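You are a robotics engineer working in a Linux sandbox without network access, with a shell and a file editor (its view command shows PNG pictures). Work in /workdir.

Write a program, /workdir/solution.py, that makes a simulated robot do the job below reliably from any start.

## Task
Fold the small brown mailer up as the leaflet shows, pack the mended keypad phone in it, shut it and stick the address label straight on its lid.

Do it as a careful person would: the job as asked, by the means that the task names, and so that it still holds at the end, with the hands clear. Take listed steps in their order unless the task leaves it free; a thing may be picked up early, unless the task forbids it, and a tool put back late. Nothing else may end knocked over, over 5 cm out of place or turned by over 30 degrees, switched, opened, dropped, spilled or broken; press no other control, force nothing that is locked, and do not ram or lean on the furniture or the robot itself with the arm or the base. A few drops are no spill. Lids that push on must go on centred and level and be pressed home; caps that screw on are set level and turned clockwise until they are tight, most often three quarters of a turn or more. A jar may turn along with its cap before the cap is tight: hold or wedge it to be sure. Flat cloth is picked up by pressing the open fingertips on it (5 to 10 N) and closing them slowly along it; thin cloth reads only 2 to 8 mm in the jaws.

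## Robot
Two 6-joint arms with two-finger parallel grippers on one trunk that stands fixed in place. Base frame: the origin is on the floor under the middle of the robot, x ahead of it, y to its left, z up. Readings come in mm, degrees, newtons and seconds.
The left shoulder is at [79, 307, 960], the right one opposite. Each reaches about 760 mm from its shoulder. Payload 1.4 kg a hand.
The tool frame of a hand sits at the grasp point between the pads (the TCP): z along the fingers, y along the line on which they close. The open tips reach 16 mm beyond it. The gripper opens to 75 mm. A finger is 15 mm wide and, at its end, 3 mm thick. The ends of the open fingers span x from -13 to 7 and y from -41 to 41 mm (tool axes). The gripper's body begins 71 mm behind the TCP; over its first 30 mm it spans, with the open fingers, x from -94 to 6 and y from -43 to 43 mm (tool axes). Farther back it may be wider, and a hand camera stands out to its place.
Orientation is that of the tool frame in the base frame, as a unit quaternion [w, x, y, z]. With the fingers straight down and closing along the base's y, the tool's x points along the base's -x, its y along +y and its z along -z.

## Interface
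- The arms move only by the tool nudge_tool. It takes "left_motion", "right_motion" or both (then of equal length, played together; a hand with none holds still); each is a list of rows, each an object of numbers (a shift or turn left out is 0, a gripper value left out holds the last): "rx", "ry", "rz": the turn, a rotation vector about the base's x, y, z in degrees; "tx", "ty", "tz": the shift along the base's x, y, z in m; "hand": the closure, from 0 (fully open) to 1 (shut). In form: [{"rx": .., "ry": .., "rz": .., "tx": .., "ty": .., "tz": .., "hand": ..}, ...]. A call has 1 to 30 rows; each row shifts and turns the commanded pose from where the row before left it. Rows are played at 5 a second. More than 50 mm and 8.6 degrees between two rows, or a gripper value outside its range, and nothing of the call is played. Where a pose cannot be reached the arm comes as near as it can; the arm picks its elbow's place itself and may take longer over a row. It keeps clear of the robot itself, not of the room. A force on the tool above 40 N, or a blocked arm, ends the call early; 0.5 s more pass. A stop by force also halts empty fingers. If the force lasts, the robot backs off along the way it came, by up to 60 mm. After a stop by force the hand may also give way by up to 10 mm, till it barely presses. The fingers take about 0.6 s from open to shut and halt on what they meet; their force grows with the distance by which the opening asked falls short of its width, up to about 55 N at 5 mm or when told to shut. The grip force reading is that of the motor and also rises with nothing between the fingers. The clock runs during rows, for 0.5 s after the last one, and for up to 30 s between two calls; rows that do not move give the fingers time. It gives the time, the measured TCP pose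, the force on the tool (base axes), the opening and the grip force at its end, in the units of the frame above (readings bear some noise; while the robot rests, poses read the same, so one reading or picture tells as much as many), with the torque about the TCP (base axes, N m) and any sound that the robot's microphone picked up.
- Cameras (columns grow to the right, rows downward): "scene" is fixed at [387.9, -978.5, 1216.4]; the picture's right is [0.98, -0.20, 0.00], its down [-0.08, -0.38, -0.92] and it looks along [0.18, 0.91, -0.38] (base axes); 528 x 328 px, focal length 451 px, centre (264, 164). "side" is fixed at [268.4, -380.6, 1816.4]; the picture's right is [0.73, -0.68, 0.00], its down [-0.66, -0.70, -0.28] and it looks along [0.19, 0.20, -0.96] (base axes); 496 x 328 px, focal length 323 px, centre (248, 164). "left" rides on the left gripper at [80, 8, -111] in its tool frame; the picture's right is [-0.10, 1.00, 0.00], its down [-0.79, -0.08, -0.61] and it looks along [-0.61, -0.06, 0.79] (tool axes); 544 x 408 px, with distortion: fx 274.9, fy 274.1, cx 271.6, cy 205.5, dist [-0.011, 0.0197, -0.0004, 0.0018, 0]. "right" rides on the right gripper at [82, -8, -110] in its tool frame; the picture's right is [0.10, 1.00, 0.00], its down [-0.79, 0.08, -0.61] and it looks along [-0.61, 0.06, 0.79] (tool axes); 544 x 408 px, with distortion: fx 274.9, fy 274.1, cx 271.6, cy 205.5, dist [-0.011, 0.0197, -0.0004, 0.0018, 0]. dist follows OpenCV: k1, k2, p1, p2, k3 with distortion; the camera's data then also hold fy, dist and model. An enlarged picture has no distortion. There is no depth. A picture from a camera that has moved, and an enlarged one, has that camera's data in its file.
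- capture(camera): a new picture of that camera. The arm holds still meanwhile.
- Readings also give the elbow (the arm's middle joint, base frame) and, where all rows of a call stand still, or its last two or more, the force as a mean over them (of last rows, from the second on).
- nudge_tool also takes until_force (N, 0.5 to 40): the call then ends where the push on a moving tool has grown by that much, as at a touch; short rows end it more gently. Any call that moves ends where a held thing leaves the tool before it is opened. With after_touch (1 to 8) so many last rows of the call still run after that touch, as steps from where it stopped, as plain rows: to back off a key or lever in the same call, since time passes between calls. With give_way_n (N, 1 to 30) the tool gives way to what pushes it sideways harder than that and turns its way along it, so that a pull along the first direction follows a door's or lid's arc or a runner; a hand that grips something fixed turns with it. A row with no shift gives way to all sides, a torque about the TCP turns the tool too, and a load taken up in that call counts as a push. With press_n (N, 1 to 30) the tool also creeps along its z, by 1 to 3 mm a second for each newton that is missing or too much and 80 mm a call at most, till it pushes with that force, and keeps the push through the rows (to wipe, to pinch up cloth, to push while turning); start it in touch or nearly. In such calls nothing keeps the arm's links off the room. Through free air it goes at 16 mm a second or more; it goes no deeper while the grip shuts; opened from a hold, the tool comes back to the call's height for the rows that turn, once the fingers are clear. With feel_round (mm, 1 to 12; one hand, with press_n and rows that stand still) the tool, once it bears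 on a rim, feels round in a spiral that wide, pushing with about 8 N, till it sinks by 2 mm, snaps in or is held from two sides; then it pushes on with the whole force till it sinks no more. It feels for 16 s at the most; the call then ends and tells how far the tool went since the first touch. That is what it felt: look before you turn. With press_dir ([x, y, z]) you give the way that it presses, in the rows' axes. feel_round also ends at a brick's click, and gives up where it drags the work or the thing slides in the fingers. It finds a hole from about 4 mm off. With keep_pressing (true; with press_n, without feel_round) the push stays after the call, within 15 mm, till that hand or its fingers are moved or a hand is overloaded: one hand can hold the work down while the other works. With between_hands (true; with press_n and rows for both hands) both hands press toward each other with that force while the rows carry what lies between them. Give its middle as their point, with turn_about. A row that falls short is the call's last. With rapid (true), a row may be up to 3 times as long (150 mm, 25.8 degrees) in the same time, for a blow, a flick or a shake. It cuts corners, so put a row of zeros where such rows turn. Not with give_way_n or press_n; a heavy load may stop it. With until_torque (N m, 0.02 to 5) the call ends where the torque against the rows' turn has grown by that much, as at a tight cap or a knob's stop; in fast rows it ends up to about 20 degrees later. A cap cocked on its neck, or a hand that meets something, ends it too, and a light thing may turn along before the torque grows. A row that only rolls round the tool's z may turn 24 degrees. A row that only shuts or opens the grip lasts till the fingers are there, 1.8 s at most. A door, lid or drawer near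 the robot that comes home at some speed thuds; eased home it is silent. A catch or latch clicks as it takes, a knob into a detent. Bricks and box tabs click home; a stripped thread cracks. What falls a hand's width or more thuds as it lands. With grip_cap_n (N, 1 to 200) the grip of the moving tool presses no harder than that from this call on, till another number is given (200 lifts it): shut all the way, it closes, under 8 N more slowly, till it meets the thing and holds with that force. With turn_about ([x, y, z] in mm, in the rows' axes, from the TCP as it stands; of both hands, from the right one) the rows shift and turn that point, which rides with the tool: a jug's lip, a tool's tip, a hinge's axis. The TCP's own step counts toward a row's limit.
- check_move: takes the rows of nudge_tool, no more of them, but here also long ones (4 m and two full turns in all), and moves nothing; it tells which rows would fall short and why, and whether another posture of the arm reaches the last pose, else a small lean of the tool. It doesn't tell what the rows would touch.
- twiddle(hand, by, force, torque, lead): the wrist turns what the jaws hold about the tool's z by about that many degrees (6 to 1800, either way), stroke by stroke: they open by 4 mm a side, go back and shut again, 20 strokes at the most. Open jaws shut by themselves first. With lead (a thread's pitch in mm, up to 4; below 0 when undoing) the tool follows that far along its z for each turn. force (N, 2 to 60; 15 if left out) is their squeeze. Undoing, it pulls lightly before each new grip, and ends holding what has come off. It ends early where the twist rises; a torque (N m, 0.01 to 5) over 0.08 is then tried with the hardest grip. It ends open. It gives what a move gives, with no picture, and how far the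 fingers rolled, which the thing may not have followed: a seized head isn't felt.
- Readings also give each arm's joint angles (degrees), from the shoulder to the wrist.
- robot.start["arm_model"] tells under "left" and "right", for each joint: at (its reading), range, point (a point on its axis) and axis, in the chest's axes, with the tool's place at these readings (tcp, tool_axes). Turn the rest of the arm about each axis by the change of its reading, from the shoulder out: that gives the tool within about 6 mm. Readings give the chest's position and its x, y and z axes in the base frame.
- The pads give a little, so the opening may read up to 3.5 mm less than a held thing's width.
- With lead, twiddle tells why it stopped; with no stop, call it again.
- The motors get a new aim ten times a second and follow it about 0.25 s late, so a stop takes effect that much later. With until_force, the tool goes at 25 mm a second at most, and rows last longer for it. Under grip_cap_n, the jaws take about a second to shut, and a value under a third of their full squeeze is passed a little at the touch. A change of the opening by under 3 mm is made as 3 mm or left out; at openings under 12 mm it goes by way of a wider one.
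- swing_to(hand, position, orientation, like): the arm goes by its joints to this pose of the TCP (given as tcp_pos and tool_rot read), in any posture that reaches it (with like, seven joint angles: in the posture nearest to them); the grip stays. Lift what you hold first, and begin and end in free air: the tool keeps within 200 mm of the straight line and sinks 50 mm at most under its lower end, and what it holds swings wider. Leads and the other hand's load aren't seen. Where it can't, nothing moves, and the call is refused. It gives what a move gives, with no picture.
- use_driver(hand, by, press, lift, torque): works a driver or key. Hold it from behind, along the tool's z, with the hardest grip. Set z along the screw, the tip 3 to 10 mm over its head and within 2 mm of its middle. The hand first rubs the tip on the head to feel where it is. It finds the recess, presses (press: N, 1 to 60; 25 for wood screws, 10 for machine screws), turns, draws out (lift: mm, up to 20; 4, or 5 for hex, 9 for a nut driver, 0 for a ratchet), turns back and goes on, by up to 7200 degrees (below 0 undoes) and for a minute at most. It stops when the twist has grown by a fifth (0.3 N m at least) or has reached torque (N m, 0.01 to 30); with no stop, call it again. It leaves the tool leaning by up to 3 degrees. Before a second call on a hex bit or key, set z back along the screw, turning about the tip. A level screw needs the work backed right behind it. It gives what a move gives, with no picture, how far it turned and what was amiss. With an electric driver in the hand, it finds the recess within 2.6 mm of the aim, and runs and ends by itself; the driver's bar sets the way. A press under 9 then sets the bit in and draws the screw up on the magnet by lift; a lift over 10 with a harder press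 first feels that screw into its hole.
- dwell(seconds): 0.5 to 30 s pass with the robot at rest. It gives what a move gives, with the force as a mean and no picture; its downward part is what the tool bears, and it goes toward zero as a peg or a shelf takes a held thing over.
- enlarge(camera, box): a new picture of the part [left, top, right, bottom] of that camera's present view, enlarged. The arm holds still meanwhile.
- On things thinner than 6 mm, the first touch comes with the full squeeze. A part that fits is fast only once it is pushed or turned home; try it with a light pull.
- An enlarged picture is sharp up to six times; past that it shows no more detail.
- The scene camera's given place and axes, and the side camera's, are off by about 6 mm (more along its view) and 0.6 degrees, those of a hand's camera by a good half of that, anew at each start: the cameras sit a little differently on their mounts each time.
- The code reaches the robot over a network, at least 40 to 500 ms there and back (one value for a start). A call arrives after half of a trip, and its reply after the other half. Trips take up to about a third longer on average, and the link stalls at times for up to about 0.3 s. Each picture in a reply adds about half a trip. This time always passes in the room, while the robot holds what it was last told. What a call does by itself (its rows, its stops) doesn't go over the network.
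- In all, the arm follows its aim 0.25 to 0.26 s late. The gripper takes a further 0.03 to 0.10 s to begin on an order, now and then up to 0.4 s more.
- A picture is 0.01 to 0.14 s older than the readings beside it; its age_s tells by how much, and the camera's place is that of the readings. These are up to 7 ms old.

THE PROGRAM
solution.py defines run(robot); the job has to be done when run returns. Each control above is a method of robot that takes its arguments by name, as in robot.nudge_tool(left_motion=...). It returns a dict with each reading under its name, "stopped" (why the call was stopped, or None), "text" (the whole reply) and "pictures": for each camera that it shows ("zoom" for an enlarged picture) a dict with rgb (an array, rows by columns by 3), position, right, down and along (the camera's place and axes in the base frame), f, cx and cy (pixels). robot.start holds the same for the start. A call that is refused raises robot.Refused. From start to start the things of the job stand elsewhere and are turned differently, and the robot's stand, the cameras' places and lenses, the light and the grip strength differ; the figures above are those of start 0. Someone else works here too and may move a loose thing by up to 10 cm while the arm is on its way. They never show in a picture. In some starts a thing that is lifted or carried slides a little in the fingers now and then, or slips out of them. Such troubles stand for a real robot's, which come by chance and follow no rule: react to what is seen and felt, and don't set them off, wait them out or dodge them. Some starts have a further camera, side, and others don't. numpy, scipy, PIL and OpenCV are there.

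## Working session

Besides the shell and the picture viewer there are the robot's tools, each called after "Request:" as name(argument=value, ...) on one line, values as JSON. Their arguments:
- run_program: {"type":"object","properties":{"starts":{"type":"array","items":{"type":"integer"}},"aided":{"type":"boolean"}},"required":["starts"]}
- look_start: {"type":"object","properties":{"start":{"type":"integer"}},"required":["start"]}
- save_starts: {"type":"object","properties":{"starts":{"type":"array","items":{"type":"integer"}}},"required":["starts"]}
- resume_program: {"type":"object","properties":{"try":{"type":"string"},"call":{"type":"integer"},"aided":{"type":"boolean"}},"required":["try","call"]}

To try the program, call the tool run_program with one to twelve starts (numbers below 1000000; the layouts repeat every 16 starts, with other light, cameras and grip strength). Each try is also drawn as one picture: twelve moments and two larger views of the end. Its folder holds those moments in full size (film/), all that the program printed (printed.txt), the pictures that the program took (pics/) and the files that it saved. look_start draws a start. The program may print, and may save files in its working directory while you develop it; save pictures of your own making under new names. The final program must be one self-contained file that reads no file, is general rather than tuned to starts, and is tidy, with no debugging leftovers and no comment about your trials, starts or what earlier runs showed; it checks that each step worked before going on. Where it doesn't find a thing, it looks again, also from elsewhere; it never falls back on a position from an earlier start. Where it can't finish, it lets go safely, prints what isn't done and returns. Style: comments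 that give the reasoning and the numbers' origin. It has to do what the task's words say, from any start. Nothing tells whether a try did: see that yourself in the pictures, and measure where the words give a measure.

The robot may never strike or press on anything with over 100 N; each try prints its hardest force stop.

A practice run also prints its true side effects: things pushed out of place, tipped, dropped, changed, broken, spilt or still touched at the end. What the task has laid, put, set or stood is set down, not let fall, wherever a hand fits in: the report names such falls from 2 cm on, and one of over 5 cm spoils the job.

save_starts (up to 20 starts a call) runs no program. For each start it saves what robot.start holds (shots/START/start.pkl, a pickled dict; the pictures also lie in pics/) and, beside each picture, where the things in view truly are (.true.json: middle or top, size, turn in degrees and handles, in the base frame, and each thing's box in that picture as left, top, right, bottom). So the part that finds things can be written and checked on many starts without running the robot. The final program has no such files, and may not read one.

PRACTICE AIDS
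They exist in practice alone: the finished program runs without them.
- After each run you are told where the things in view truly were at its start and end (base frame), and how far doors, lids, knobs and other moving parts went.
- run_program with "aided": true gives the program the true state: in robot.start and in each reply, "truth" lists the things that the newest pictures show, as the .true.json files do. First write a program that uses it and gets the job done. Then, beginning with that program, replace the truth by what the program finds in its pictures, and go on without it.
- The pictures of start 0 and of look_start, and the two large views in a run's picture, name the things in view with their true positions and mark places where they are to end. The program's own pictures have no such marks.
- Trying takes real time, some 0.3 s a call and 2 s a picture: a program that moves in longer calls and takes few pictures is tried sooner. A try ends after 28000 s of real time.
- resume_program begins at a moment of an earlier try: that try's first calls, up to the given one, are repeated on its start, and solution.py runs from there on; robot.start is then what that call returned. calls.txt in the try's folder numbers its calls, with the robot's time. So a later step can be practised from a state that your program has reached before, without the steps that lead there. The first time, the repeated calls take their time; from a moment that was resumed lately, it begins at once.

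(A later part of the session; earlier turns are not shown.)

```bash
cd /workdir && cat dev/job.py
```

```text
from plan import *
SPIN=lambda v:(v+150)%360-150
class Job(World):
    def __init__(s,g,M,A=None,boxes=None):
        World.__init__(s,M); s.g=g; s.A=dict(A or {}); s.boxes.update(boxes or {}); s.dry=g.robot is None
    def ck(s,name):
        if not s.dry: save(s.g,name,M=s.M,A=s.A,boxes=s.boxes)
    def look(s,tag='',P=(0,0,20),half=0,cams=('side',),guess={}):
        g=s.g
        if s.dry: s.A.update(guess); return
        if half: zoom(g,'scene',app(s.M,P),half)
        A=angles(g,tag,cams); s.A.update(guess); s.A.update({k:v for k,v in A.items()})
        try: s.M=true_mailer(g.mtruth)
        except Exception: pass
    def tip(s,h,pt=TIP): return app(inv(s.M)@s.g.arms[h].pose(),pt)
    def mate(s,a): return s.g.arms[HANDS[a.name=='left']]
    def travel(s,a,T,w=None,**kw):
        w0=75*(1-a.grip); w=w0 if w is None else w; o=s.mate(a); other=cloud(o,[o.goal],75*(1-o.grip)); B=rot(Z,-90)
        def vec(T):
            e=Rot.from_matrix(B.T@T[:3,:3]@FRONT.T).as_euler('XYZ',degrees=True)[[1,0,2]]*[a.side*-1,1,-a.side]; e[2]=SPIN(e[2]); return np.r_[app(T,TIP),e]
        u,v=vec(a.goal),vec(T); routes=[]
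        for top in (0,800,850,900,960):
            for out in (0,80,160):
                for near in (0,90):
                    p,q=u.copy(),v.copy(); p[2]=max(p[2],top); q[2]=max(q[2],top); m=(p+q)/2+[-near,a.side*out,0,0,0,0]; routes.append([u,p,m,q,v])
        routes=np.array(routes); t=np.linspace(0,1,7)[1:,None]
        X=(routes[:,:-1,None]*(1-t)+routes[:,1:,None]*t).reshape(len(routes),-1,6)
        build=lambda X:poses(B@hand_rot(-a.side,X[...,3:]),X[...,:3],TIP)
        ws=np.r_[[w0]*6,np.linspace(w0,w,12),[w]*6]
        V=s.room(a,build(X),ws,[s.A],other=other); L=np.linalg.norm(np.diff(routes[...,:3],axis=1),axis=-1).sum(1)
        k=np.argmax(np.minimum(V,8)-L/100)
        if V[k]<0: log('  !! travel',a.name,s.room(a,build(X[k:k+1]),ws,[s.A],other=other,why=True)); assert V[k]>-25
        path=[]; gr=[]; W=[w0,w0,(w+w0)/2,w,w]
        for i,(p,q) in enumerate(zip(routes[k],routes[k][1:])):
            n=int(np.ceil(max(np.linalg.norm((q-p)[:3])/35,np.abs(q-p)[3:].sum()/8)))
            if n: path+=list(build(np.linspace(p,q,n+1)[1:])); gr+=list(np.linspace(W[i],W[i+1],n+1)[1:])
        if path: s.g.play({a.name:path},grip={a.name:gr[:-1]+[w]},**kw)
    def run(s,a,Ts,step=8,turn=5,w=None,force=None,**kw):
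        T=a.goal; path=[]; gr=[]; w0=75*(1-a.grip); w=np.broadcast_to(w0 if w is None else w,len(Ts)); F=[]
        for k,T1 in enumerate(Ts):
            seg=line(T,T1,step,turn); path+=seg; gr+=list(np.linspace(w0,w[k],len(seg)+1)[1:]); T=T1; w0=w[k]
        return s.g.play({a.name:path},grip={a.name:gr},force={} if force is None else {a.name:force},**{'free':False,**kw})
    def park(s,a):
        s.travel(a,poses(rot(Z,-90)@hand_rot(-a.side,[10,0,20]),[340,s.M[1,3]+a.side*290,930],TIP))
    def arm(s,side): return s.g.arms[HANDS[side>0]]
    def plan_hold(s,a,like,span,states,other,w=40):
        """like: X to the hand's side, Y, tilt, azimuth; both fingertips level"""
        def make(x):
            R=Rot.from_euler('ZX',np.c_[x[:,3]*-a.side,x[:,2]],degrees=True).as_matrix()@FRONT; p=np.c_[x[:,0]*-a.side,x[:,1],0*x[:,0]]; return poses(R,p,TIP)[:,None]
        T,x=s.best(a,make,like,span,w,states,other=other,tag='hold'); return T[0]
    def hold(s,a,T,N=16,high=0,w=40):
        up=lambda d:shift(T,Z*d*.75-T[:3,2]*d*.25)
        s.travel(a,shift(up(50),Z*(15+high)),w,grip_cap_n=20,rest=0); s.run(a,[shift(T,Z*(10+high))],step=15,rest=0,free=True)
        for n in range(3):
            path=line(a.goal,shift(T,Z),5); k=len(path); path+=path[-1:]*3
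            r=s.g.play({a.name:path},force={a.name:[-Z*N*max(0,i+2-k)/4 for i in range(k+3)]},free=False,rest=0)
            if not r['stopped']: break
            N*=.8
        log('  hold',s.tip(a.name),'want',app(inv(s.M)@T,TIP),a.force,a.felt())
    def unhold(s,a):
        T=a.goal; s.run(a,[shift(T,Z*10),shift(T,Z*50-T[:3,2]*15)],step=15,rest=0)
    def plan_push(s,a,keys,like,span,out,touch,tag):
        """keys: (point, angles, share of the way, opening)"""
        P=np.array([k[0] for k in keys],float); t=np.array([k[2] for k in keys],float)[:,None]; w=np.array([k[3] for k in keys],float); states=[{**s.A,**k[1]} for k in keys]
        sg=np.sign(hand_rot(-a.side,like[:3])[:,1]@out); F=TIP+w[:,None]*[0,sg/2,0]
        make=lambda x:poses(hand_rot(-a.side,x[:,None,:3]*(1-t)+x[:,None,3:]*t),np.broadcast_to(P,(len(x),)+P.shape),F)
        T,x=s.best(a,make,like,span,w,states,touch,tag=tag); return T,w,F,states
    def spot(s,name,x,y,off,A): return app(frames({**s.A,**A})[name],[x,y,-3-off])
    def report(s,a,T,F): log('  at',s.tip(a.name,F),'want',app(inv(s.M)@T,F),a.force)
    def pinch(s,a,edge,out,r,b,squeeze=22,press=22,tilt=29,slide=10,inward=4,see=0,n=7):
        g=s.g; h=a.name; out=np.array([*out,0.]); E0=pose(np.stack([np.cross(-out,Z),-out,Z],1),[*edge,0]); E=s.M@E0
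        flip=np.sign(E0[:3,0]@[a.side*-1,-1,0]); inner=lambda w:np.array([0,-flip*w/2,16]); tip=lambda pt:app(inv(E)@a.pose(),pt)
        def rots(t,lean): return Rot.from_euler('XY',np.stack(np.broadcast_arrays(-t,lean),-1).reshape(-1,2),degrees=True).as_matrix()@tool([0,0,-1],x=[flip,0,0])
        e0=r*(1-np.cos(b*RAD)); y0=e0+71
        make=lambda x:E0@poses(rots(np.array([-2.5,tilt,tilt/2]),x).reshape(len(x),3,3,3),np.broadcast_to([[0,y0,0],[0,y0-12,0],[0,y0-12,50.]],(len(x),3,3)),inner(np.array(75)))
        lean=s.best(a,make,[0],[30],75,[s.A]*3,touch=('front','Lin','Rin','Ltop','Rtop'),tag='pinch',pull=8)[1][0]; RR=lambda t:rots(t,lean)[0]
        def show(tag):
            w=a.width; log(' ',tag,'inner',tip(inner(w)),'outer',tip(inner(-w)),'w',w,a.force,g.last[h+'_grip_force'])
        F=lambda n,share=1,f=0:[*(E[:3,1]*f-Z*n),*inner(68*share)]
        s.travel(a,E@at(RR(-2.5),[0,y0,50],inner(75)),75,grip_cap_n=200,rest=0)
        g.move({h:E@at(RR(-2.5),[0,y0,8],inner(75))},step=12)
        g.move({h:E@at(RR(-2.5),[0,y0,0],inner(75))},step=4,free=False,force={h:F(6,.3)})
        g.play({h:[a.goal]*3},grip={h:0},free=False,force={h:F(8,.4)},grip_cap_n=6); show('closed')
        w0=a.width if not s.dry else 68; y=tip(inner(-w0))[1] if not s.dry else e0; d=r*np.sin(b*RAD)+1.5
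        path=[]; ws=[]; c=y+r*np.cos(b*RAD); yi0=y+w0
        for k in range(n+1):
            t=-2.5+(tilt+2.5)*k/n; yi=yi0-slide*k/n; th=np.radians(np.arange(b,100)); ey,ez=c-r*np.cos(th),r*np.sin(th)-1.5
            j=np.argmin(np.abs((ey-yi)*np.sin(t*RAD)+ez*np.cos(t*RAD)-d)); w=(yi-ey[j])*np.cos(t*RAD)+ez[j]*np.sin(t*RAD)
            path.append(E@at(RR(t),[0,yi,0],inner(w))); ws.append(w-3)
        g.play({h:[path[0]]+path},grip={h:ws[:1]+ws},free=False,force={h:[F(press,.8)]+[F(press,1,inward)]*len(path)},grip_cap_n=squeeze); log('  aim',int(th[j]/RAD),np.round(ws)); show('tilt')
        s.look('pinched',(*edge,10),see)
        p=np.array([0,yi,0.]); w=ws[-1]
        if not s.dry: w=a.width; p=tip(inner(w)); p[2]=0
        g.play({h:[E@at(RR(t),p+[0,0,z],inner(v)) for v,z,t in ((w,2,tilt),(75,8,tilt))]},grip={h:[w,75]},free=False,rest=0)
        g.move({h:E@at(RR(tilt/2),p+[0,0,50],inner(75))},grip={h:75},step=20)
    def carry_phone(s,P0,P1):
        a=s.g.left; R=hand_rot(-1,[0,0,0]); 
        def grasp(P,flip): return P@pose(rot(Z,flip)@DOWN,[0,0,19])
        flip=max((0,180),key=lambda f:min(ik_many(a,grasp(P,f))[1] for P in (P0,P1))); G0,G1=grasp(P0,flip),grasp(P1,flip)
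        s.travel(a,shift(G0,Z*70),75,grip_cap_n=200); s.run(a,[G0],step=12,free=True); s.run(a,[G0]*4,w=0,grip_cap_n=20); log('phone width',a.width)
        s.run(a,[shift(G0,Z*70),shift(G1,Z*70),shift(G1,Z*8)],step=20); s.run(a,[G1],step=3); s.run(a,[G1]*2,w=75); s.run(a,[shift(G1,Z*70)],step=20)
        s.boxes['phone']=(pose(P1[:3,:3],P1[:3,3]+Z*8),np.array([56,24,9]))
    def drag2(s,goal,pts=((-115,10),(115,10)),N=4):
        g=s.g; M0=s.M; Rw={h:rot(Z,-90)@hand_rot(-g.arms[h].side,[15,0,20]) for h in HANDS}; p=dict(zip(HANDS,pts))
        W=lambda m,z:{h:at(Rw[h],app(m,[*p[h],z])) for h in HANDS}
        for h in HANDS: s.travel(g.arms[h],W(M0,50)[h],0,grip_cap_n=20,rest=0)
        g.move(W(M0,8),step=15,rest=0); g.move(W(M0,0),step=4,free=False,force={h:[0,0,-N] for h in HANDS})
        n=int(max(2,max(np.linalg.norm(W(goal,0)[h][:3,3]-W(M0,0)[h][:3,3]) for h in HANDS)/8)); t0={h:g.arms[h].tip() for h in HANDS}
        ms=[M0]+interp(M0,goal,n); F={}
        for h in HANDS:
            d=np.diff([app(m,[*p[h],0]) for m in ms],axis=0); F[h]=d/np.linalg.norm(d,axis=1)[:,None]*0.7*N+[0,0,-N]
        g.play({h:[W(m,0)[h] for m in ms[1:]] for h in HANDS},free=False,force=F)
        for h in HANDS: log('  drag',h,g.arms[h].tip()-t0[h],'want',app(goal,[*p[h],0])-app(M0,[*p[h],0]),g.arms[h].force)
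        s.M=goal
        g.move({h:shift(g.arms[h].pose(),[0,0,10]) for h in HANDS},free=False,rest=0); g.move(W(goal,60),free=False)
    def wall_key(s,name,first,X,r):
        sy=1 if name=='back' else -1
        def key(th,off=3,X=X):
            A={name:th}
            if th>135: A.update({S+name[0]+'ear':-3*(th-135) for S in 'LR'})
            return s.spot(name,X,sy*(54+r),off,A),A,min(1,(th-first)/(110-first)),0,np.array([0,-sy*np.sin(th*RAD),np.cos(th*RAD)])
        return key
    def raise_back(s,top):
        a=s.g.left; o=s.g.right; first=36; key=s.wall_key('back',first,-68,55); f=s.A['front']; M0=s.M
        p=key(first)[0]; tipped={'tilt':f-13,'front':f-13,'back':-3}; last=key(80,16)
        along,entry,leave,other,st=s.plan_sweep(a,key,np.r_[np.linspace(first,120,6),135,top],[(p+[-85,0,0],tipped,0,0),(p,tipped,0,0)],[last,(key(80,40,-150)[0]+[0,0,45],*last[1:])],[62,-15,0,50,0,0],[14,20,25,20,25,30],('back','lid','Lbear','Lwing'),'back')
        other=cloud(a,[s.M@along(u)[0] for u in (first,70,100,130,140)],0)
        S=s.plan_hold(o,[25,-84,10,10,40],[0,0,20,20,60],[{}],other); high=shift(S,Z*(30*np.tan(f*RAD)+22))
        H1=s.plan_hold(o,[-30,16,30,10,60],[20,6,15,15,60],st[2:5],other); H2=s.plan_hold(o,[-40,-28,30,25,80],[15,4,15,12,60],st[2:8],other)
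        s.travel(a,s.M@entry[0],0,grip_cap_n=20)
        s.travel(o,high,0,grip_cap_n=20,rest=0); s.run(o,[shift(S,Z*2)],step=6,force=[0,0,-3],rest=0); s.run(o,[shift(S,Z)],force=[0,0,-12]); s.look('seesaw'); s.M=M0
        s.run(a,s.M@entry[1:],step=14,force=[0,0,1.5]); s.run(o,[high],step=5); s.look('propped',(0,60,50),80); s.A['back']=first
        s.hold(o,s.M@inv(M0)@H1,20,15); s.look('held')
        N=s.follow(a,along,first,70,17,.0,3,tol=6); s.look('broken')
        s.run(a,[s.M@along(u)[0] for u in (55,38)],step=10,rest=0); s.A['back']=38; s.unhold(o); s.hold(o,s.M@inv(M0)@H2,18); s.look('held')
        N=s.follow(a,along,38,130,16,.035,.5); s.look('130'); s.ck('back130'); n=along(130)[3]
        steep=lambda u:(*along(u)[:3],np.array([0,-.26,-.966]))
        N/=n@steep(130)[3]; s.g.play({a.name:[a.goal]*3},force={a.name:s.M[:3,:3]@steep(130)[3]*N},free=False,rest=0); s.look('steep')
        T=o.goal; s.run(o,[shift(T,Z*6),shift(T,Z*10-T[:3,2]*50),shift(T,Z*10-T[:3,2]*130)],step=15,rest=0); M1=s.M; s.look('unheld',(0,60,50),80); s.M=M1
        s.follow(a,steep,130,top,11,.12,N); s.look('top',(0,60,50),80); s.M=M1
        s.g.call('dwell',seconds=8); s.look('dwelt'); s.M=M1
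        s.run(a,[s.M@along(u)[0] for u in (140,120,100,85)]+list(s.M@leave),step=10); s.look('rest',guess={'back':90,'lid':0,'Lwing':0,'Lbear':-30,'Rbear':-30})
    def deep_front(s,top,side=1):
        a=s.arm(side); o=s.mate(a); b=s.A['front']; key=s.wall_key('front',b,side*58,38); k=key(b,5); last=key(80,14); ears=('front','Rfear','Lfear')
        along,entry,leave,other,st=s.plan_sweep(a,key,np.linspace(b,top,8),[(k[0]+[side*10,-32,35],*k[1:]),(k[0]+[0,-24,-2],*k[1:]),k],[last,(last[0]+[side*20,-10,45],*last[1:])],[40,35,0,40,0,0],[20,20,40,20,20,40],ears,'front')
        H=s.plan_hold(o,[-20,18,25,60],[25,8,20,60],st,other)
        s.travel(a,s.M@entry[0],0,grip_cap_n=20,rest=0); s.hold(o,H); s.run(a,s.M@entry[1:],step=8)
        N=s.follow(a,along,b,top,15,.045,.5,most=8,tol=3); s.g.call('dwell',seconds=8); s.look('top',(0,-40,30),60)
        s.run(a,[s.M@along(u)[0] for u in (120,100,80)]+list(s.M@leave),step=10); s.look('rest',guess={'front':82}); s.unhold(o)
    def grab_front(s,a,other=None):
        f=s.A['front']; F=frames(s.A)['front']; X=-a.side*38
        make=lambda x:F@poses(rot([1,0,0],90)@hand_rot(-a.side,np.c_[x[:,0],0*x[:,0],0*x[:,0]+90]),np.broadcast_to([[X,-78,-1.5]],(len(x),3)),TIP)[:,None]
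        T=s.best(a,make,[20],[20],30,[s.A],('front',),other,'grab')[0][0]
        s.travel(a,shift(T,-T[:3,2]*50),30,grip_cap_n=15,rest=0); s.run(a,[T],step=12,free=True); s.g.play({a.name:[T]*8},grip={a.name:0},free=False); log('  grab',a.width,s.g.last[a.name+'_grip_force'],s.tip(a.name))
        return inv(s.M)@T
    def edge_path(s,name,x,y,A,d,tilt,out):
        """tip point such that the pad meets the panel's edge d from the tip"""
        return s.spot(name,x,y,0,A)-d*(np.array(out)*np.sin(tilt*RAD)+Z*np.cos(tilt*RAD))
    def drive(s,a,Ts,pt,dirs,N,w=None,step=6,tol=2,n=3,f0=0):
        """push through Ts with the load N along dirs fed forward, then make up what the tip still lacks"""
        T=a.goal; path=[]; gr=[]; F=[]; w0=75*(1-a.grip); w=np.broadcast_to(w0 if w is None else w,len(Ts)); N=np.broadcast_to(N,len(Ts)); f0=s.M[:3,:3]@dirs[0]*f0
        for k,T1 in enumerate(Ts):
            seg=line(T,T1,step,5); f=s.M[:3,:3]@dirs[k]*N[k]; path+=seg; gr+=list(np.linspace(w0,w[k],len(seg)+1)[1:]); F+=[[*x,*pt] for x in np.linspace(f0,f,len(seg)+1)[1:]]; T=T1; w0=w[k]; f0=f
        s.g.play({a.name:path},grip={a.name:gr},force={a.name:F},free=False); u=s.M[:3,:3]@dirs[-1]; more=0; es=[]
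        for _ in range(n+1):
            e=(app(T,pt)-app(a.pose(),pt))@u; es.append(e)
            if e<tol or s.dry or len(es)>n: break
            more+=min(e,12); s.g.play({a.name:[shift(T,u*more)]},force={a.name:F[-1]},free=False)
        log('  drive short',np.array(es),'err',s.M[:3,:3].T@(app(a.pose(),pt)-app(T,pt)),a.force,'holder',s.mate(a).tip(),s.mate(a).force)
    def follow(s,a,key,u0,u1,du,slope,N=0,most=18,tol=2.5,tag=''):
        """key(u): pose in the mailer frame, pushing point, opening, direction of the push"""
        us=np.linspace(u0-du,u1+du,80); P=np.array([app(k[0],k[1]) for k in map(key,us)]); u=now=u0; R=s.M[:3,:3]; seen=[]; tries=0
        while tries<5:
            prev,N0=u,N
            if u-now<du*.7: u=min(u1,u+du); N=min(most,N+slope*(u-prev))
            tries=0 if u>prev else tries+1
            m=max(3,int((u-prev)/9)+2); K=[key(v) for v in np.linspace(prev,u,m)[1:]]; Ns=np.linspace(N0,N,m)[1:]
            s.g.play({a.name:[s.M@k[0] for k in K]},grip={a.name:[k[2] for k in K]},force={a.name:[[*(R@k[3]*n),*k[1]] for k,n in zip(K,Ns)]},free=False,rest=0)
            T,pt,w,n=K[-1]; tip=s.tip(a.name,pt); now=u if s.dry else us[np.argmin(np.linalg.norm(P-tip,axis=1))]; e=0 if s.dry else (app(T,pt)-tip)@n
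            seen.append('%d>%d(%.1fN e%.0f p%.0f f%.1f)'%(u,now,N,e,np.linalg.norm(app(T,pt)-tip-e*n),a.felt(pt)@R@n))
            if s.g.last['stopped'] or u==u1 and e<tol: break
            N=float(np.clip(N+np.clip(e,-8,8)*(min(a.stiffness(pt,R@n),.6)+.08),0,most))
        log('  follow',tag,*seen); return N
    def push_front(s,side,tops,X=22,dwell=()):
        a=s.arm(side); o=s.mate(a); b=s.A['front']; X=X*side; out=np.array([0,-1.,0]); tilt=float(np.interp(b,[15,70],[36,10]))
        e=s.spot('front',X,-102,0,{}); d=min((e[2]-3)/np.cos(tilt*RAD),12); p0=s.edge_path('front',X,-102,{},d,tilt,out); top=max(tops); ths=np.linspace(b,top,9)
        def key(th):
            t=np.clip((th-b)/max(100-b,10),0,1); f=tilt*(1-t); A={'front':th}; dd=np.interp(th,[30,70],[d,max(d,12)])
            p=s.edge_path('front',X,-102,A,dd,f,out) if th<90-f else s.spot('front',X,-102+dd,0,A)
            return p,A,t,np.interp(th,[40,95],[75,36])
        w0=key(b)[3]; keys=[(p0+out*(d*.6+8)+Z*35,{},0,w0),(p0+out*(d*.6+8),{},0,w0)]+[key(th) for th in ths]
        rest=.6*top-10; p,A,t,wr=key(rest); keys+=[(p+out*12,A,t,wr),(p+out*12+Z*35,A,t,wr)]
        T,w,F,st=s.plan_push(a,keys,[20+15*(b>30),tilt,90,40,5,90],[10,0,0,10,5,0],out,('front',),'front')
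        H=s.plan_hold(o,[10,20,25,-10,60],[30,20,20,25,80],st,cloud(a,T,w))
        s.travel(a,T[0],w0,grip_cap_n=200); s.hold(o,H); s.run(a,T[1:2],step=8); s.report(a,T[1],F[1]); s.drive(a,[shift(T[2],-s.M[:3,:3]@out*2)],F[2],[-out],0,step=4,tol=3,n=1)
        R0,R1=[(inv(s.M)@T[k])[:3,:3] for k in (2,-3)]; sg=np.sign(F[0][1])
        def state(th,off=0):
            p,A,t,w=key(th); R=rv2R(R2rv(R1@R0.T)*t)@R0; n=np.array([0,np.sin(th*RAD),np.cos(th*RAD)]); return s.M@at(R,p-n*off,TIP+[0,sg*w/2,0]),w,n
        def along(th):
            T,w,n=state(th); return inv(s.M)@T,TIP+[0,sg*w/2,0],w,n
        N=.5
        for top in tops: N=s.follow(a,along,b,top,14,.05,N); s.look('top %d'%top); b=top
        for t in dwell: s.g.call('dwell',seconds=t); s.look('dwelt')
        b=.58*(top-13)-4; K=[state(th,6) for th in np.linspace(top,b,5)[1:]]
        s.run(a,[k[0] for k in K],step=10,w=[k[1] for k in K]); s.look('rest',guess={'front':b+4+8*len(dwell)})
        s.run(a,[shift(a.goal,Z*40)],step=14); s.unhold(o)
    def plan_sweep(s,a,key,us,entry,leave,like,span,touch,tag):
        """key(u): tip point, angles, share of the way, opening, direction"""
        def dense(K): return [(p[0]*(1-f)+q[0]*f,(p if f<.5 else q)[1],p[2]*(1-f)+q[2]*f,p[3]*(1-f)+q[3]*f) for p,q in zip(K,K[1:]) for f in (0,1/3,2/3)]+K[-1:]
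        entry=dense(entry); leave=dense(leave); keys=entry+[key(u) for u in us]+leave; P=np.array([k[0] for k in keys],float); t=np.array([k[2] for k in keys],float)[:,None]; w=np.array([k[3] for k in keys],float); states=[{**s.A,**k[1]} for k in keys]
        make=lambda x:poses(hand_rot(-a.side,x[:,None,:3]*(1-t)+x[:,None,3:]*t),np.broadcast_to(P,(len(x),)+P.shape),TIP)
        T,x=s.best(a,make,like,span,w,states,touch,tag=tag); L=inv(s.M)@T
        def along(u):
            p,_,t,w,n=key(u); return at(hand_rot(-a.side,x[:3]*(1-t)+x[3:]*t),p),TIP,w,n
        return along,L[:len(entry)],L[len(L)-len(leave):],cloud(a,T,w),states
    def plan_nudge(s,a,name):
        side=-a.side; b=s.A[name]-14; key=s.wall_key(name,b,side*(62 if name=='front' else 70),38 if name=='front' else 34); k=key(b,10); away=[side*25,0,45] if name=='front' else [side*60,0,0]
        like,span=([25,15,10,25,15,10],[20,20,60,20,20,60]) if name=='front' else ([50,-15,0,50,-15,0],[20,25,80,20,25,80])
        return name,b,s.plan_sweep(a,key,np.linspace(b,95,3),[(k[0]+away,*k[1:]),k],[k,(k[0]+away,*k[1:])],like,span,(name,'lid','Rbear','Lbear','Rfear','Lfear'),'nudge')
    def nudge(s,a,name,b,plan):
        along,entry,leave,_,_=plan
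        s.travel(a,s.M@entry[0],0,grip_cap_n=20,rest=0); s.run(a,s.M@entry[1:],step=12,free=True)
        s.follow(a,along,b,96,20,.05,.5,most=4,tol=2); s.look('nudge')
        s.run(a,s.M@leave,step=8); s.look('rest')
    def ears(s,side,top=152,nudge=False):
        a=s.arm(side); o=s.mate(a); S='R' if side>0 else 'L'; plans=[]
        for name,sy,like,span in ((S+'bear',1,[55,0,40,45,20,40],[20,25,70,25,25,70]),(S+'fear',-1,[20,5,20,25,0,20],[20,20,60,20,20,60])):
            b=s.A.get(name,0)
            if b>65: continue
            def key(u,off=5,name=name,sy=sy,b=b):
                A={name:u}; return s.spot(name,side*128,sy*69,off,A),A,np.clip((u-b)/(top-b),0,1),0,frames({**s.A,**A})[name][:3,2]
            k0=key(b,16); k1=key(84,14); away=np.array([side*40,0,30]) if sy>0 else Z*45
            plans.append((name,b,s.plan_sweep(a,key,np.linspace(b,top,8),[(k0[0]+away,*k0[1:]),k0],[k1,(k1[0]+[side*15,0,42],*k1[1:])],like,span,(name,),name)))
        A0=dict(s.A); s.A.update({S+'bear':80,S+'fear':80}); more=[s.plan_nudge(a,n) for n in ('front','back')[:2*nudge]]; s.A=A0
        H=s.plan_hold(o,[15,0,20,80],[25,10,20,40],[s.A],sum((p[2][3] for p in plans+more),[])); s.hold(o,H)
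        for name,b,(along,entry,leave,_,_) in plans:
            s.travel(a,s.M@entry[0],0,grip_cap_n=20,rest=0); s.run(a,s.M@entry[1:],step=12,free=True)
            s.follow(a,along,b-8,top,42,.008,.4,most=5,tol=4); s.look(name,(side*90,0,20),50)
            s.run(a,[s.M@along(u)[0] for u in (130,105)]+list(s.M@leave),step=12); s.look('rest',guess={name:80})
        for p in more: s.nudge(a,*p)
        s.park(a); s.unhold(o)
    def compliance(s,a,pt):
        T,J=a.kin.jac(a.q); A=J[:3]+np.cross(J[3:].T,T[:3,:3]@pt).T; return A@np.diag(1/KP+SAG)@A.T/1000
    def guide(s,a,key,us,F=(0,0,0),most=12,tol=5,tag='',watch=()):
        """key(u): pose in the mailer frame, point, opening"""
        R=s.M[:3,:3]; F=np.array(F,float); seen=[]
        for prev,u in zip(us,us[1:]):
            for n in range(3):
                K=[key(v) for v in np.linspace(prev,u,3)[1:]]; prev=u
                s.g.play({a.name:[s.M@k[0] for k in K]},grip={a.name:[k[2] for k in K]},force={a.name:[*(R@F),*K[-1][1]]},free=False,rest=0)
                T,pt,w=K[-1]; e=(app(T,pt)-s.tip(a.name,pt))*(not s.dry); C=R.T@s.compliance(a,pt)@R
                seen.append('%.1f:F%.0f,%.0f e%.0f,%.0f w%.0f'%(u,F[0],F[2],e[0],e[2],a.width-w))
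                if s.g.last['stopped']: log('  guide',*seen); return F
                d=np.linalg.solve(C+np.eye(3)*.5,e*[1,0,1]); d*=min(1,2.5/np.linalg.norm(d+1e-9)); F=F+d*.55; F*=min(1,most/np.linalg.norm(F+1e-9))
                if np.hypot(e[0],e[2])<(tol if u==us[-1] else 2*tol): break
            if u in watch: log('  guide',' | '.join(seen)); seen=[]; s.look('u %d'%u,(-a.side*100,0,40),45)
        log('  guide',' | '.join(seen)); return F
    def side(s,side,Y=-4,watch=(),nudge=(),plan=False):
        a=s.arm(side); o=s.mate(a); S='R' if side>0 else 'L'; b=s.A[S+'in']; X=np.array([side,0,0.])
        # out, top, in, r, stand-off, lean, outer finger's X
        K=np.array([[0,0,b,41,4.5,58,0],[8,3,30,38,4,58,0],[24,9,36,32,3,56,0],[50,9,38,23,2,52,52],[78,9,38,14,2,48,52],[95,16,42,13,1,44,52],[97,42,48,15,1,42,48],
                    [90,55,55,17,1,45,98],[88,66,70,17,0,46,96.5],[89,80,75,19,0,26,95.5],[90,90,90,22,0,0,94.5]],float)
        def state(k):
            A={S+'out':k[0],S+'top':k[1],S+'in':k[2]}; return A,s.spot(S+'in',side*(148+k[3]),Y,k[4],A)
        W=[k[6] if k[6]<80 else (k[6]-side*state(k)[1][0])/np.cos(k[5]*RAD) for k in K]; K=np.c_[K,W]
        def key(u,x=(0,0,0)):
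            k=[np.interp(u,np.arange(len(K)),c) for c in K.T]; A,p=state(k); w=k[7]; pt=TIP+[0,side*w/2,0]; f=np.interp(u,[1,5],[1,0])
            return at(rot([0,1,0],side*k[5])@rot([1,0,0],x[0]*f+x[2]*(1-f))@rot(Z,side*x[1]*f)@FRONT,p,pt),pt,w,A
        us=np.arange(len(K)); states=[{**s.A,**key(u)[3]} for u in us]
        T,x=s.best(a,lambda x:np.array([[key(u,v)[0] for u in us] for v in x]),[0,0,10],[20,25,15],K[:,7],states,(S+'in',S+'top',S+'out',S+'fear',S+'bear'),tag='side')
        along=lambda u:key(u,x)[:3]
        if plan: return along
        H=s.plan_hold(o,[20,-4,25,60],[25,10,25,60],[s.A,{**s.A,'back':94,'front':94}],cloud(a,T,K[:,7]),30); T0=s.M@along(0)[0]; out=s.M[:3,:3]@X
        s.hold(o,H,w=30)
        for n in nudge: s.nudge(a,*s.plan_nudge(a,n))
        s.travel(a,shift(T0,out*30+Z*40),0,grip_cap_n=20,rest=0); s.run(a,[shift(T0,out*18)],step=10,free=True); s.run(a,[T0],step=5); s.report(a,T0,TIP)
        F=s.guide(a,along,[0,1,2,2.33,2.66,3,4,5,5.5,6,7],-X*.5+Z*.5,watch=watch); s.unhold(o); s.park(o); s.look('unheld')
    def press_ears(s,a,N=12):
        side=-a.side; S='R' if side>0 else 'L'; A0=dict(s.A)
        def key(f,up=0):
            A={**A0,**{n:A0[n]+(93-A0[n])*f for n in ('front','back')}}; F=frames(A)
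            p,q=[app(F[S+n],[side*130,sy*(54+35.8),-1.5]) for n,sy in (('fear',-1),('bear',1))]; d=q-p; m=(p+q)/2; d[2]*=.5
            return m+Z*up,d/np.linalg.norm(d),np.hypot(*d[:2])-3,A
        K=[key(0,45),key(0,8)]+[key(f) for f in (0,.33,.66,1)]; w=np.array([k[2] for k in K])
        def make(x): return np.array([[at(tool(rot([0,1,0],side*v[0])@-Z-k[1]*(k[1]@(rot([0,1,0],side*v[0])@-Z)),y=k[1]*-side),k[0],TIP+[1,0,0]) for k in K] for v in x])
        o=s.mate(a); T,x=s.best(a,make,[0],[15],w,[k[3] for k in K],(S+'fear',S+'bear'),cloud(o,[o.goal],o.width),'ears')
        s.travel(a,T[0],w[0],grip_cap_n=20); s.run(a,T[1:2],step=10,free=True); s.report(a,T[1],TIP); s.look('over',(side*95,0,30),30)
        s.g.play({a.name:list(T[2:])+[T[-1]]*2},grip={a.name:list(w[2:])},force={a.name:[-Z*N*f for f in (0,.15,.3,.5,.8,1)]},free=False); s.report(a,T[-1],TIP); s.look('ears pressed',(side*95,0,30),30)
```

```bash
cd /workdir && cat dev/base.py dev/geo.py dev/card.py dev/ex.py dev/plan.py
```

```text
import numpy as np, cv2, time, pickle
from scipy.spatial.transform import Rotation as Rot
np.set_printoptions(precision=1,suppress=True,linewidth=200)
HANDS=('left','right')
def rot(axis,deg):
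    a=np.asarray(axis,float); return cv2.Rodrigues(a/np.linalg.norm(a)*np.radians(deg))[0]
def rv2R(v): return cv2.Rodrigues(np.asarray(v,float))[0]
def R2rv(R): return Rot.from_matrix(R).as_rotvec()
def pose(R=None,p=(0,0,0)):
    T=np.eye(4); T[:3,3]=p
    if R is not None: T[:3,:3]=R
    return T
def inv(T): return pose(T[:3,:3].T,-T[:3,:3].T@T[:3,3])
def app(T,P): return np.asarray(P,float)@T[:3,:3].T+T[:3,3]
def q2R(q): return Rot.from_quat([q[1],q[2],q[3],q[0]]).as_matrix()
def read_pose(r,h): return pose(q2R(r[h+'_tool_rot']),r[h+'_tcp_pos'])
def diff(A,B): return np.r_[A[:3,3]-B[:3,3],R2rv(A[:3,:3]@B[:3,:3].T)]
def pd(d): return np.r_[d[:3],np.degrees(d[3:])]
DOWN=np.diag([-1.,1,-1])
IDX=[0,1,3,4,5,6]
class Kin:
    def __init__(s,m):
        s.at=np.radians(m['at'])[IDX]; s.lim=np.radians(m['range'])[IDX]
        s.pt=np.array(m['point'])[IDX]+[0,0,960]; s.ax=np.array(m['axis'])[IDX]; s.ax/=np.linalg.norm(s.ax,axis=1)[:,None]
        s.T0=pose(Rot.from_matrix(np.array(m['tool_axes']).T).as_matrix(),np.array(m['tcp'])+[0,0,960])
    def chain(s,q):
        R=np.eye(3);p=np.zeros(3);pts=np.empty((6,3));axs=np.empty((6,3));Ts=[]
        for i in range(6):
            pts[i]=R@s.pt[i]+p;axs[i]=R@s.ax[i]
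            R=R@rv2R(s.ax[i]*(q[i]-s.at[i])); p=pts[i]-R@s.pt[i]; Ts.append(pose(R,p))
        return Ts[-1]@s.T0,pts,axs,Ts
    def fk(s,q): return s.chain(q)[0]
    def jac(s,q):
        T,pts,axs,_=s.chain(q); return T,np.vstack([np.cross(axs,T[:3,3]-pts).T,axs.T])
    def ik(s,T,q,iters=40,clip=True):
        W=np.array([1,1,1,200,200,200.]); q=np.array(q,float)
        for _ in range(iters):
            Tq,J=s.jac(q); e=diff(T,Tq)*W
            if np.abs(e).max()<0.01: break
            J=J*W[:,None]; dq=np.linalg.solve(J.T@J+np.eye(6)*10,J.T@e)
            q=q+dq*min(1,0.4/np.abs(dq).max())
            if clip: q=np.clip(q,s.lim[:,0],s.lim[:,1])
        return q,np.linalg.norm(diff(T,s.fk(q))*W)
def read_q(r,h): return np.radians(r[h+'_joint angles'])[IDX]
def tool(z,x=None,y=None):
    z=np.array(z,float); z/=np.linalg.norm(z)
    if x is not None:
        x=np.array(x,float); x-=z*(x@z); x/=np.linalg.norm(x); y=np.cross(z,x)
    else:
        y=np.array(y,float); y-=z*(y@z); y/=np.linalg.norm(y); x=np.cross(y,z)
    return np.stack([x,y,z],1)
def campose(c): return pose(Rot.from_matrix(np.stack([c['right'],c['down'],c['along']],1)).as_matrix(),c['position'])
def project(c,T,P):
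    d=app(inv(T),P); x=d[...,0]/d[...,2]; y=d[...,1]/d[...,2]
    if 'dist' in c:
        k1,k2,p1,p2,k3=c['dist']; r2=np.minimum(x*x+y*y,3); k=1+k1*r2+k2*r2*r2+k3*r2**3
        x,y=x*k+2*p1*x*y+p2*(r2+2*x*x), y*k+p1*(r2+2*y*y)+2*p2*x*y
    return np.stack([c['f']*x+c['cx'],c.get('fy',c['f'])*y+c['cy']],-1),d[...,2]
from rig import *
def hand_spheres(w=75):
    S=[]
    for sy in (-1,1):
        for z in (13,5,-5,-17,-30,-44,-60):
            th=3+(16-z)*0.2; x0=-13-max(0,4-z)*1.05 if z<10 else -5
            for x in np.linspace(6-th/2,x0+th/2,int(max(2,(6-x0)/max(th,8)+1))): S.append([x,sy*(w/2+th/2),z,th/2+1])
    for x in (-80,-56,-32,-8):
        for y in (-36,-12,12,36): S.append([x,y,-82,15])
    for z in (-110,-135,-160,-185): S.append([-44,0,z,31])
    for x in (0,20,40,60): S.append([x,0,-113,7])
    S.append([88,0,-120,24])
    return np.array(S)
def body(a,q,w):
    T,pts,axs,_=a.kin.chain(q); S=hand_spheres(w); out=[np.c_[app(T,S[:,:3]),S[:,3]]]
    c=app(T,[-44,0,-169]); d=pts[4]-c; d-=T[:3,2]*(d@T[:3,2]); d/=np.linalg.norm(d)
    out.append([[*(c+d*50),33],[*(c+d*70),33],[*pts[3],42],[*((pts[3]+pts[4])/2),35]])
    out.append([[*(pts[3]+(pts[2]-pts[3])*t),40] for t in (.2,.4,.6,.8,1)])
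    return np.vstack(out)
def gap(A,B): 
    D=np.linalg.norm(A[:,None,:3]-B[None,:,:3],axis=2)-A[:,None,3]-B[None,:,3]; i,j=np.unravel_index(D.argmin(),D.shape); return D[i,j],i,j
def reach(a,T):
    best=None
    for q0 in (np.radians([-35*a.side,20,100,60,90,0]),a.q):
        q,e=a.kin.ik(T,q0,iters=60)
        m=np.min(np.minimum(q-a.kin.lim[:,0],a.kin.lim[:,1]-q))/RAD-e
        if best is None or m>best[1]: best=(q,m)
        if e<1: break
    return best
class Dry:
    """stands in for the robot: reports reach and clearance only"""
    class Refused(Exception): pass
def dry(g):
    def call(name,**kw):
        g.calls+=1
        if name=='nudge_tool':
            for a in g.arms.values(): a.q=a.qg.copy(); a.width=75*(1-a.grip); a.force=np.zeros(3)
            d,i,j=gap(*[body(a,a.q,a.width) for a in g.arms.values()])
            m=[np.min(np.minimum(a.q-a.kin.lim[:,0],a.kin.lim[:,1]-a.q))/RAD for a in g.arms.values()]
            if d<25 or min(m)<6: log('  dry #%d gap %.0f (%d,%d) margins %.0f %.0f'%(g.calls,d,i,j,*m),g.left.q/RAD,g.right.q/RAD)
        return dict(g.last,pictures={k:None for k in('left','right','side','scene','zoom')},truth=[],stopped=None)
    g.call=call
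    for a in g.arms.values(): a.learn=lambda:0
def body_gap(B):
    return np.min(np.hypot(np.maximum(B[:,0]-170,0),np.maximum(B[:,2]-852,0))-B[:,3])
def quality(a,Ts,w=75,other=None):
    m=99
    for T in Ts:
        q,e=reach(a,T); B=body(a,q,w); m=min(m,e,body_gap(B))
        if other is not None: m=min(m,gap(B,other)[0]-8)
        if m<-5: break
    return m
from card import *
def hold_rot(side,lean,back,spin):
    """side +1: right hand. lean: body towards own side; back: body towards the robot; spin 0: camera towards the robot, 90: camera outwards"""
    return rot([1,0,0],back)@rot([0,1,0],side*lean)@rot([0,0,1],side*spin)@tool([0,0,-1],x=[0,-1,0])
def rate(a,M,items,w=0,other=None,tipskip=14):
    """items: (tool pose in mailer frame, angles, panels to skip)"""
    out=dict(reach=99,body=99,card=99,other=99,table=99); worst=None
    for T,A,skip in items:
        q,e=reach(a,M@T); out['reach']=min(out['reach'],e)
        if e<-3: break
        B=body(a,q,w); out['body']=min(out['body'],body_gap(B))
        if other is not None: out['other']=min(out['other'],gap(B,other)[0])
        Bm=np.c_[app(inv(M),B[:,:3]),B[:,3]]; loc=app(inv(T),Bm[:,:3]); Bm=Bm[loc[:,2]<16-tipskip]
        out['table']=min(out['table'],(Bm[:,2]-Bm[:,3]+3).min())
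        c=card_gap(Bm,A,skip); n=min(c,key=c.get)
        if c[n]<out['card']: out['card']=c[n]; worst=n
    return {k:int(v) for k,v in out.items()},worst
from rig import *
# name: parent, point on the crease, outward direction when flat, outline (flat coordinates)
def _panels():
    P={'base':(None,None,None,[(-93,-54),(93,-54),(93,54),(-93,54)]),
       'front':('base',(0,-54),(0,-1),[(-90.8,-54),(-90.8,-102),(-11,-102),(-8,-94),(0,-91),(8,-94),(11,-102),(90.8,-102),(90.8,-54)]),
       'back':('base',(0,54),(0,1),[(90.8,54),(90.8,101.7),(-90.8,101.7),(-90.8,54)]),
       'lid':('back',(0,102),(0,1),[(82.4,102),(82.4,206.5),(-82.4,206.5),(-82.4,102)]),
       'tuck':('lid',(0,207),(0,1),[(77.5,207),(77.5,228.5),(75.2,235.8),(70.8,242),(64.6,246.2),(57.5,248.4),(-57.5,248.4),(-64.6,246.2),(-70.8,242),(-75.2,235.8),(-77.5,228.5),(-77.5,207)])}
    ear=[(90,57.3),(137,57.3),(140,60.5),(140,84.4),(114,98.4),(90,100)]
    half={'fear':('front',90,[(x,-y) for x,y in ear[::-1]]),'bear':('back',90,ear),
          'out':('base',93,[(93,-55.1),(141,-55.1),(141,55.1),(93,55.1)]),
          'top':('out',141,[(141,-51.6),(148,-51.3),(148,51.3),(141,51.6)]),
          'in':('top',148,[(148,-51.3),(194.3,-48.5),(194.3,-38),(196.4,-36.5),(196.4,-20.5),(194.3,-19),(194.3,19),(196.4,20.5),(196.4,36.5),(194.3,38),(194.3,48.5),(148,51.3)]),
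          'wing':('lid',82,[(82,105.5),(89,106.8),(100,113.9),(109.6,126.3),(116.4,139.3),(121,149.3),(121,186.5),(82,200.2)])}
    for S,s in (('R',1),('L',-1)):
        for n,(par,x,poly) in half.items(): P[S+n]=(S+par if par in half else par,(s*x,0),(s,0),[(s*a,b) for a,b in poly[::s]])
    return {n:(a,b,c,np.array(d,float)) for n,(a,b,c,d) in P.items()}
PANELS=_panels(); CREASES=[n for n in PANELS if n!='base']
def frames(A):
    """flat coordinates -> mailer frame (top face of the base z=0), per panel"""
    T={}
    for n,(par,p,o,_) in PANELS.items():
        if par is None: R=rot([1,0,0],A.get('tilt',0)); c=np.array([0,-54,-3.]); T[n]=pose(R,c-R@c); continue
        R=rot([o[1],-o[0],0],A.get(n,0)); c=np.array([*p,-1.5]); T[n]=T[par]@pose(R,c-R@c)
    return T
def poly_dist(poly,p):
    a=poly[None]; e=np.roll(poly,-1,0)[None]-a; d=p[:,None]-a
    t=np.clip((d*e).sum(2)/(e*e).sum(2),0,1); D=np.linalg.norm(d-t[...,None]*e,axis=2).min(1)
    cr=((a[...,1]>p[:,None,1])!=(a[...,1]+e[...,1]>p[:,None,1]))&(d[...,0]<e[...,0]*d[...,1]/np.where(e[...,1]==0,1,e[...,1]))
    return np.where(cr.sum(1)%2==1,0,D)
def card_gap(B,A,skip=()):
    """B: spheres in the mailer frame; per panel clearance"""
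    out={}
    for n,T in frames(A).items():
        if n in skip: continue
        p=app(inv(T),B[:,:3]); out[n]=(np.hypot(poly_dist(PANELS[n][3],p[:,:2]),np.maximum(np.abs(p[:,2]+1.5)-1.5,0))-B[:,3]).min()
    return out
from geo import *
import os
def begin(robot,run,ck,start):
    g,kw=load(robot,f'/workdir/runs/{run}/ck_{ck}.pkl')
    g.cams={k:v for k,v in pickle.load(open(f'/workdir/shots/{start}/start.pkl','rb'))['pictures'].items() if k not in HANDS}
    if robot is None: dry(g)
    return g,kw
from ex import *
Z=np.array([0,0,1.])
def shift(T,d): return pose(T[:3,:3],T[:3,3]+d)
def poses(R,p,pt):
    R=np.asarray(R); p=np.asarray(p,float)-(R@np.asarray(pt,float)[...,None])[...,0]
    T=np.zeros(p.shape[:-1]+(4,4)); T[...,:3,:3]=R; T[...,:3,3]=p; T[...,3,3]=1; return T
FRONT=tool([0,0,-1],x=[0,-1,0])
def hand_rot(side,lbs):
    lbs=np.asarray(lbs,float); e=lbs.reshape(-1,3)[:,[1,0,2]]*[1,side,side]
    return (Rot.from_euler('XYZ',e,degrees=True).as_matrix()@FRONT).reshape(lbs.shape[:-1]+(3,3))
WRIST=np.array([-44,0,-166.3])
def ik_many(a,T):
    """joint angles, margin to the limits in degrees, and the points of elbow and J4"""
    s=a.side; R=T[...,:3,:3]; W=R@WRIST+T[...,:3,3]-[60,300*s,960]
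    phi=np.arctan2(W[...,1],W[...,0]); u=np.stack([np.cos(phi),np.sin(phi),0*phi],-1); v=np.cross(Z,u)
    z=R[...,2]; x=R[...,0]; q5=np.arccos(np.clip(-s*(z*v).sum(-1),-1,1)); p=np.arctan2((z*u).sum(-1),z[...,2])%(2*np.pi)
    n=u*np.cos(p)[...,None]-Z*np.sin(p)[...,None]; e=u*np.sin(p)[...,None]+Z*np.cos(p)[...,None]
    q6=np.arctan2(-(x*np.cross(-s*z,n)*-1).sum(-1),(x*n).sum(-1))
    J4=W-74*e; r=(J4*u).sum(-1)-20; h=J4[...,2]; c=(r*r+h*h-264**2-252.2**2)/(2*264*252.2); b=np.arccos(np.clip(c,-1,1))
    q2=np.arctan2(r,h)-np.arctan2(252.2*np.sin(b),264+252.2*np.cos(b)); q3=b+13.76*RAD
    q=np.stack([-s*phi,q2,q3,p-q2-q3,q5,q6],-1)
    m=np.minimum(q-a.kin.lim[:,0],a.kin.lim[:,1]-q).min(-1)/RAD; m=np.minimum(m,(516.2-np.hypot(r,h))/2)
    O=np.array([60,300*s,960.]); elbow=O+u*(20+264*np.sin(q2))[...,None]+Z*264*np.cos(q2)[...,None]
    return q,m,elbow,J4+O,W+O,n
def _hand():
    S=[]
    for sy in (-1,1):
        for z in (13,5,-5,-17,-30,-44,-60):
            th=3+(16-z)*0.2; x0=-13-max(0,4-z)*1.05 if z<10 else -5
            for x in np.linspace(6-th/2,x0+th/2,int(max(2,(6-x0)/max(th,8)+1))): S.append([x,sy*th/2,z,th/2+1,sy,0 if z>-10 else 3])
    for x in (-80,-56,-32,-8):
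        for y in (-30,-10,10,30): S.append([x,y,-85,15,0,6])
    for z in (-110,-135,-160,-185): S.append([-44,0,z,31,0,10])
    for x in (0,20,40,60): S.append([x,0,-113,7,0,12])
    S.append([88,0,-120,22,0,8])
    return np.array(S)
HAND=_hand(); FINGER=np.r_[HAND[:,4]!=0,[False]*8]; RADII=np.r_[HAND[:,3],33,33,42,40,40,40,40,40]; NEED=np.r_[HAND[:,5],[12]*8]
def shape(a,T,w):
    q,m,elbow,J4,W,n=ik_many(a,T); L=HAND[:,:3]+np.asarray(w,float)[...,None,None]/2*HAND[:,4:5]*[0,1,0]
    P=L@np.swapaxes(T[...,:3,:3],-1,-2)+T[...,None,:3,3]
    arm=[W-n*45,W-n*70]+[J4+(elbow-J4)*t for t in (0,.2,.4,.6,.8,1)]
    return np.concatenate([P,np.stack(arm,-2)],-2),m
def _field(poly):
    lo=poly.min(0)-70; n=np.ceil(poly.max(0)+70-lo).astype(int)
    G=np.stack(np.meshgrid(np.arange(n[0]),np.arange(n[1]),indexing='ij'),-1).reshape(-1,2)+lo
    return lo,poly_dist(poly,G).reshape(n).astype(np.float32)
FIELD={n:_field(p[3]) for n,p in PANELS.items()}
def panel_gap(P,F,n):
    p=app(inv(F),P); lo,D=FIELD[n]; ij=np.clip(np.rint(p[...,:2]-lo).astype(int),0,np.array(D.shape)-1)
    return np.hypot(D[ij[...,0],ij[...,1]],np.maximum(np.abs(p[...,2]+1.5)-1.5,0))
def box_gap(P,B,half): return np.linalg.norm(np.maximum(np.abs(app(inv(B),P))-half,0),axis=-1)
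class World:
    def __init__(s,M): s.M=M; s.A={}; s.boxes={'trunk':(pose(None,[0,0,426]),np.array([168,900,426]))}
    def room(s,a,T,w,states,touch=(),other=None,why=False):
        """T: [N,K] poses in the base frame; spare clearance per candidate"""
        P,m=shape(a,T,w); r=RADII+NEED; out={'reach':(m-6).min(-1)*1.5}
        for n,(B,half) in s.boxes.items(): out[n]=(box_gap(P,B,half)-r-(4 if n=='trunk' else 10)).min((-1,-2))
        out['table']=(P[...,2]-TABLE-r)[...,NEED>0].min((-1,-2))
        for k,A in enumerate(states):
            for n,F in frames(A).items():
                if abs(F[2,2]-1)<1e-3 and abs(F[2,3])<3: continue
                d=panel_gap(P[:,k%P.shape[1],None] if len(states)>1 else P,s.M@F,n)-r
                d=(np.where(NEED==0,99,d+12*FINGER) if n in touch else np.where(NEED==0,d+8,d)).min((-1,-2)); out[n]=np.minimum(out.get(n,99),d)
        if other is not None:
            tree=other; out['other']=np.min([t.query(P[...,::1,:],distance_upper_bound=150)[0]-rr-RADII-14 for t,rr in tree],0).min((-1,-2))
        if why: return {k:int(min(v[0],99)) for k,v in sorted(out.items(),key=lambda kv:kv[1][0])[:3]}
        return np.min(list(out.values()),0)
    def best(s,a,make,like,span,w,states,touch=(),other=None,tag='',enough=10,pull=6):
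        like=np.array(like,float); span=np.array(span,float); rng=np.random.default_rng(0); X=like[None]; V=np.array([-1e9]); U=rng.uniform(-1,1,(200,len(like))); U[0]=0; keep=U[:0]
        for it in range(5):
            U=np.vstack([keep,U]); V=np.minimum(s.room(a,s.M@make(like+U*span),w,states,touch,other),enough)-pull*np.sqrt((U**2).mean(1))
            o=np.argsort(-V)[:10]; keep=U[o]
            if V[o[0]]>=enough: break
            U=np.clip(np.repeat(keep,8,0)+rng.normal(0,.25*.7**it,(80,len(like))),-1,1)*(span>0)
        x=like+keep[0]*span; T=s.M@make(x[None]); y=s.room(a,T,w,states,touch,other,True)
        log('  plan',tag,a.name,np.rint(x).astype(int),y); s.spare=min(y.values()); s.worst=min(y,key=y.get)
        assert s.spare>-15 and y.get('reach',0)>-6,y
        return T[0],x
from scipy.spatial import cKDTree
def cloud(a,T,w):
    P=shape(a,np.asarray(T),w)[0].reshape(-1,len(RADII),3)
    return [(cKDTree(P[:,(RADII>lo)&(RADII<=hi)].reshape(-1,3)),hi) for lo,hi in ((0,5),(5,10),(10,15),(15,22),(22,33),(33,42))]
```

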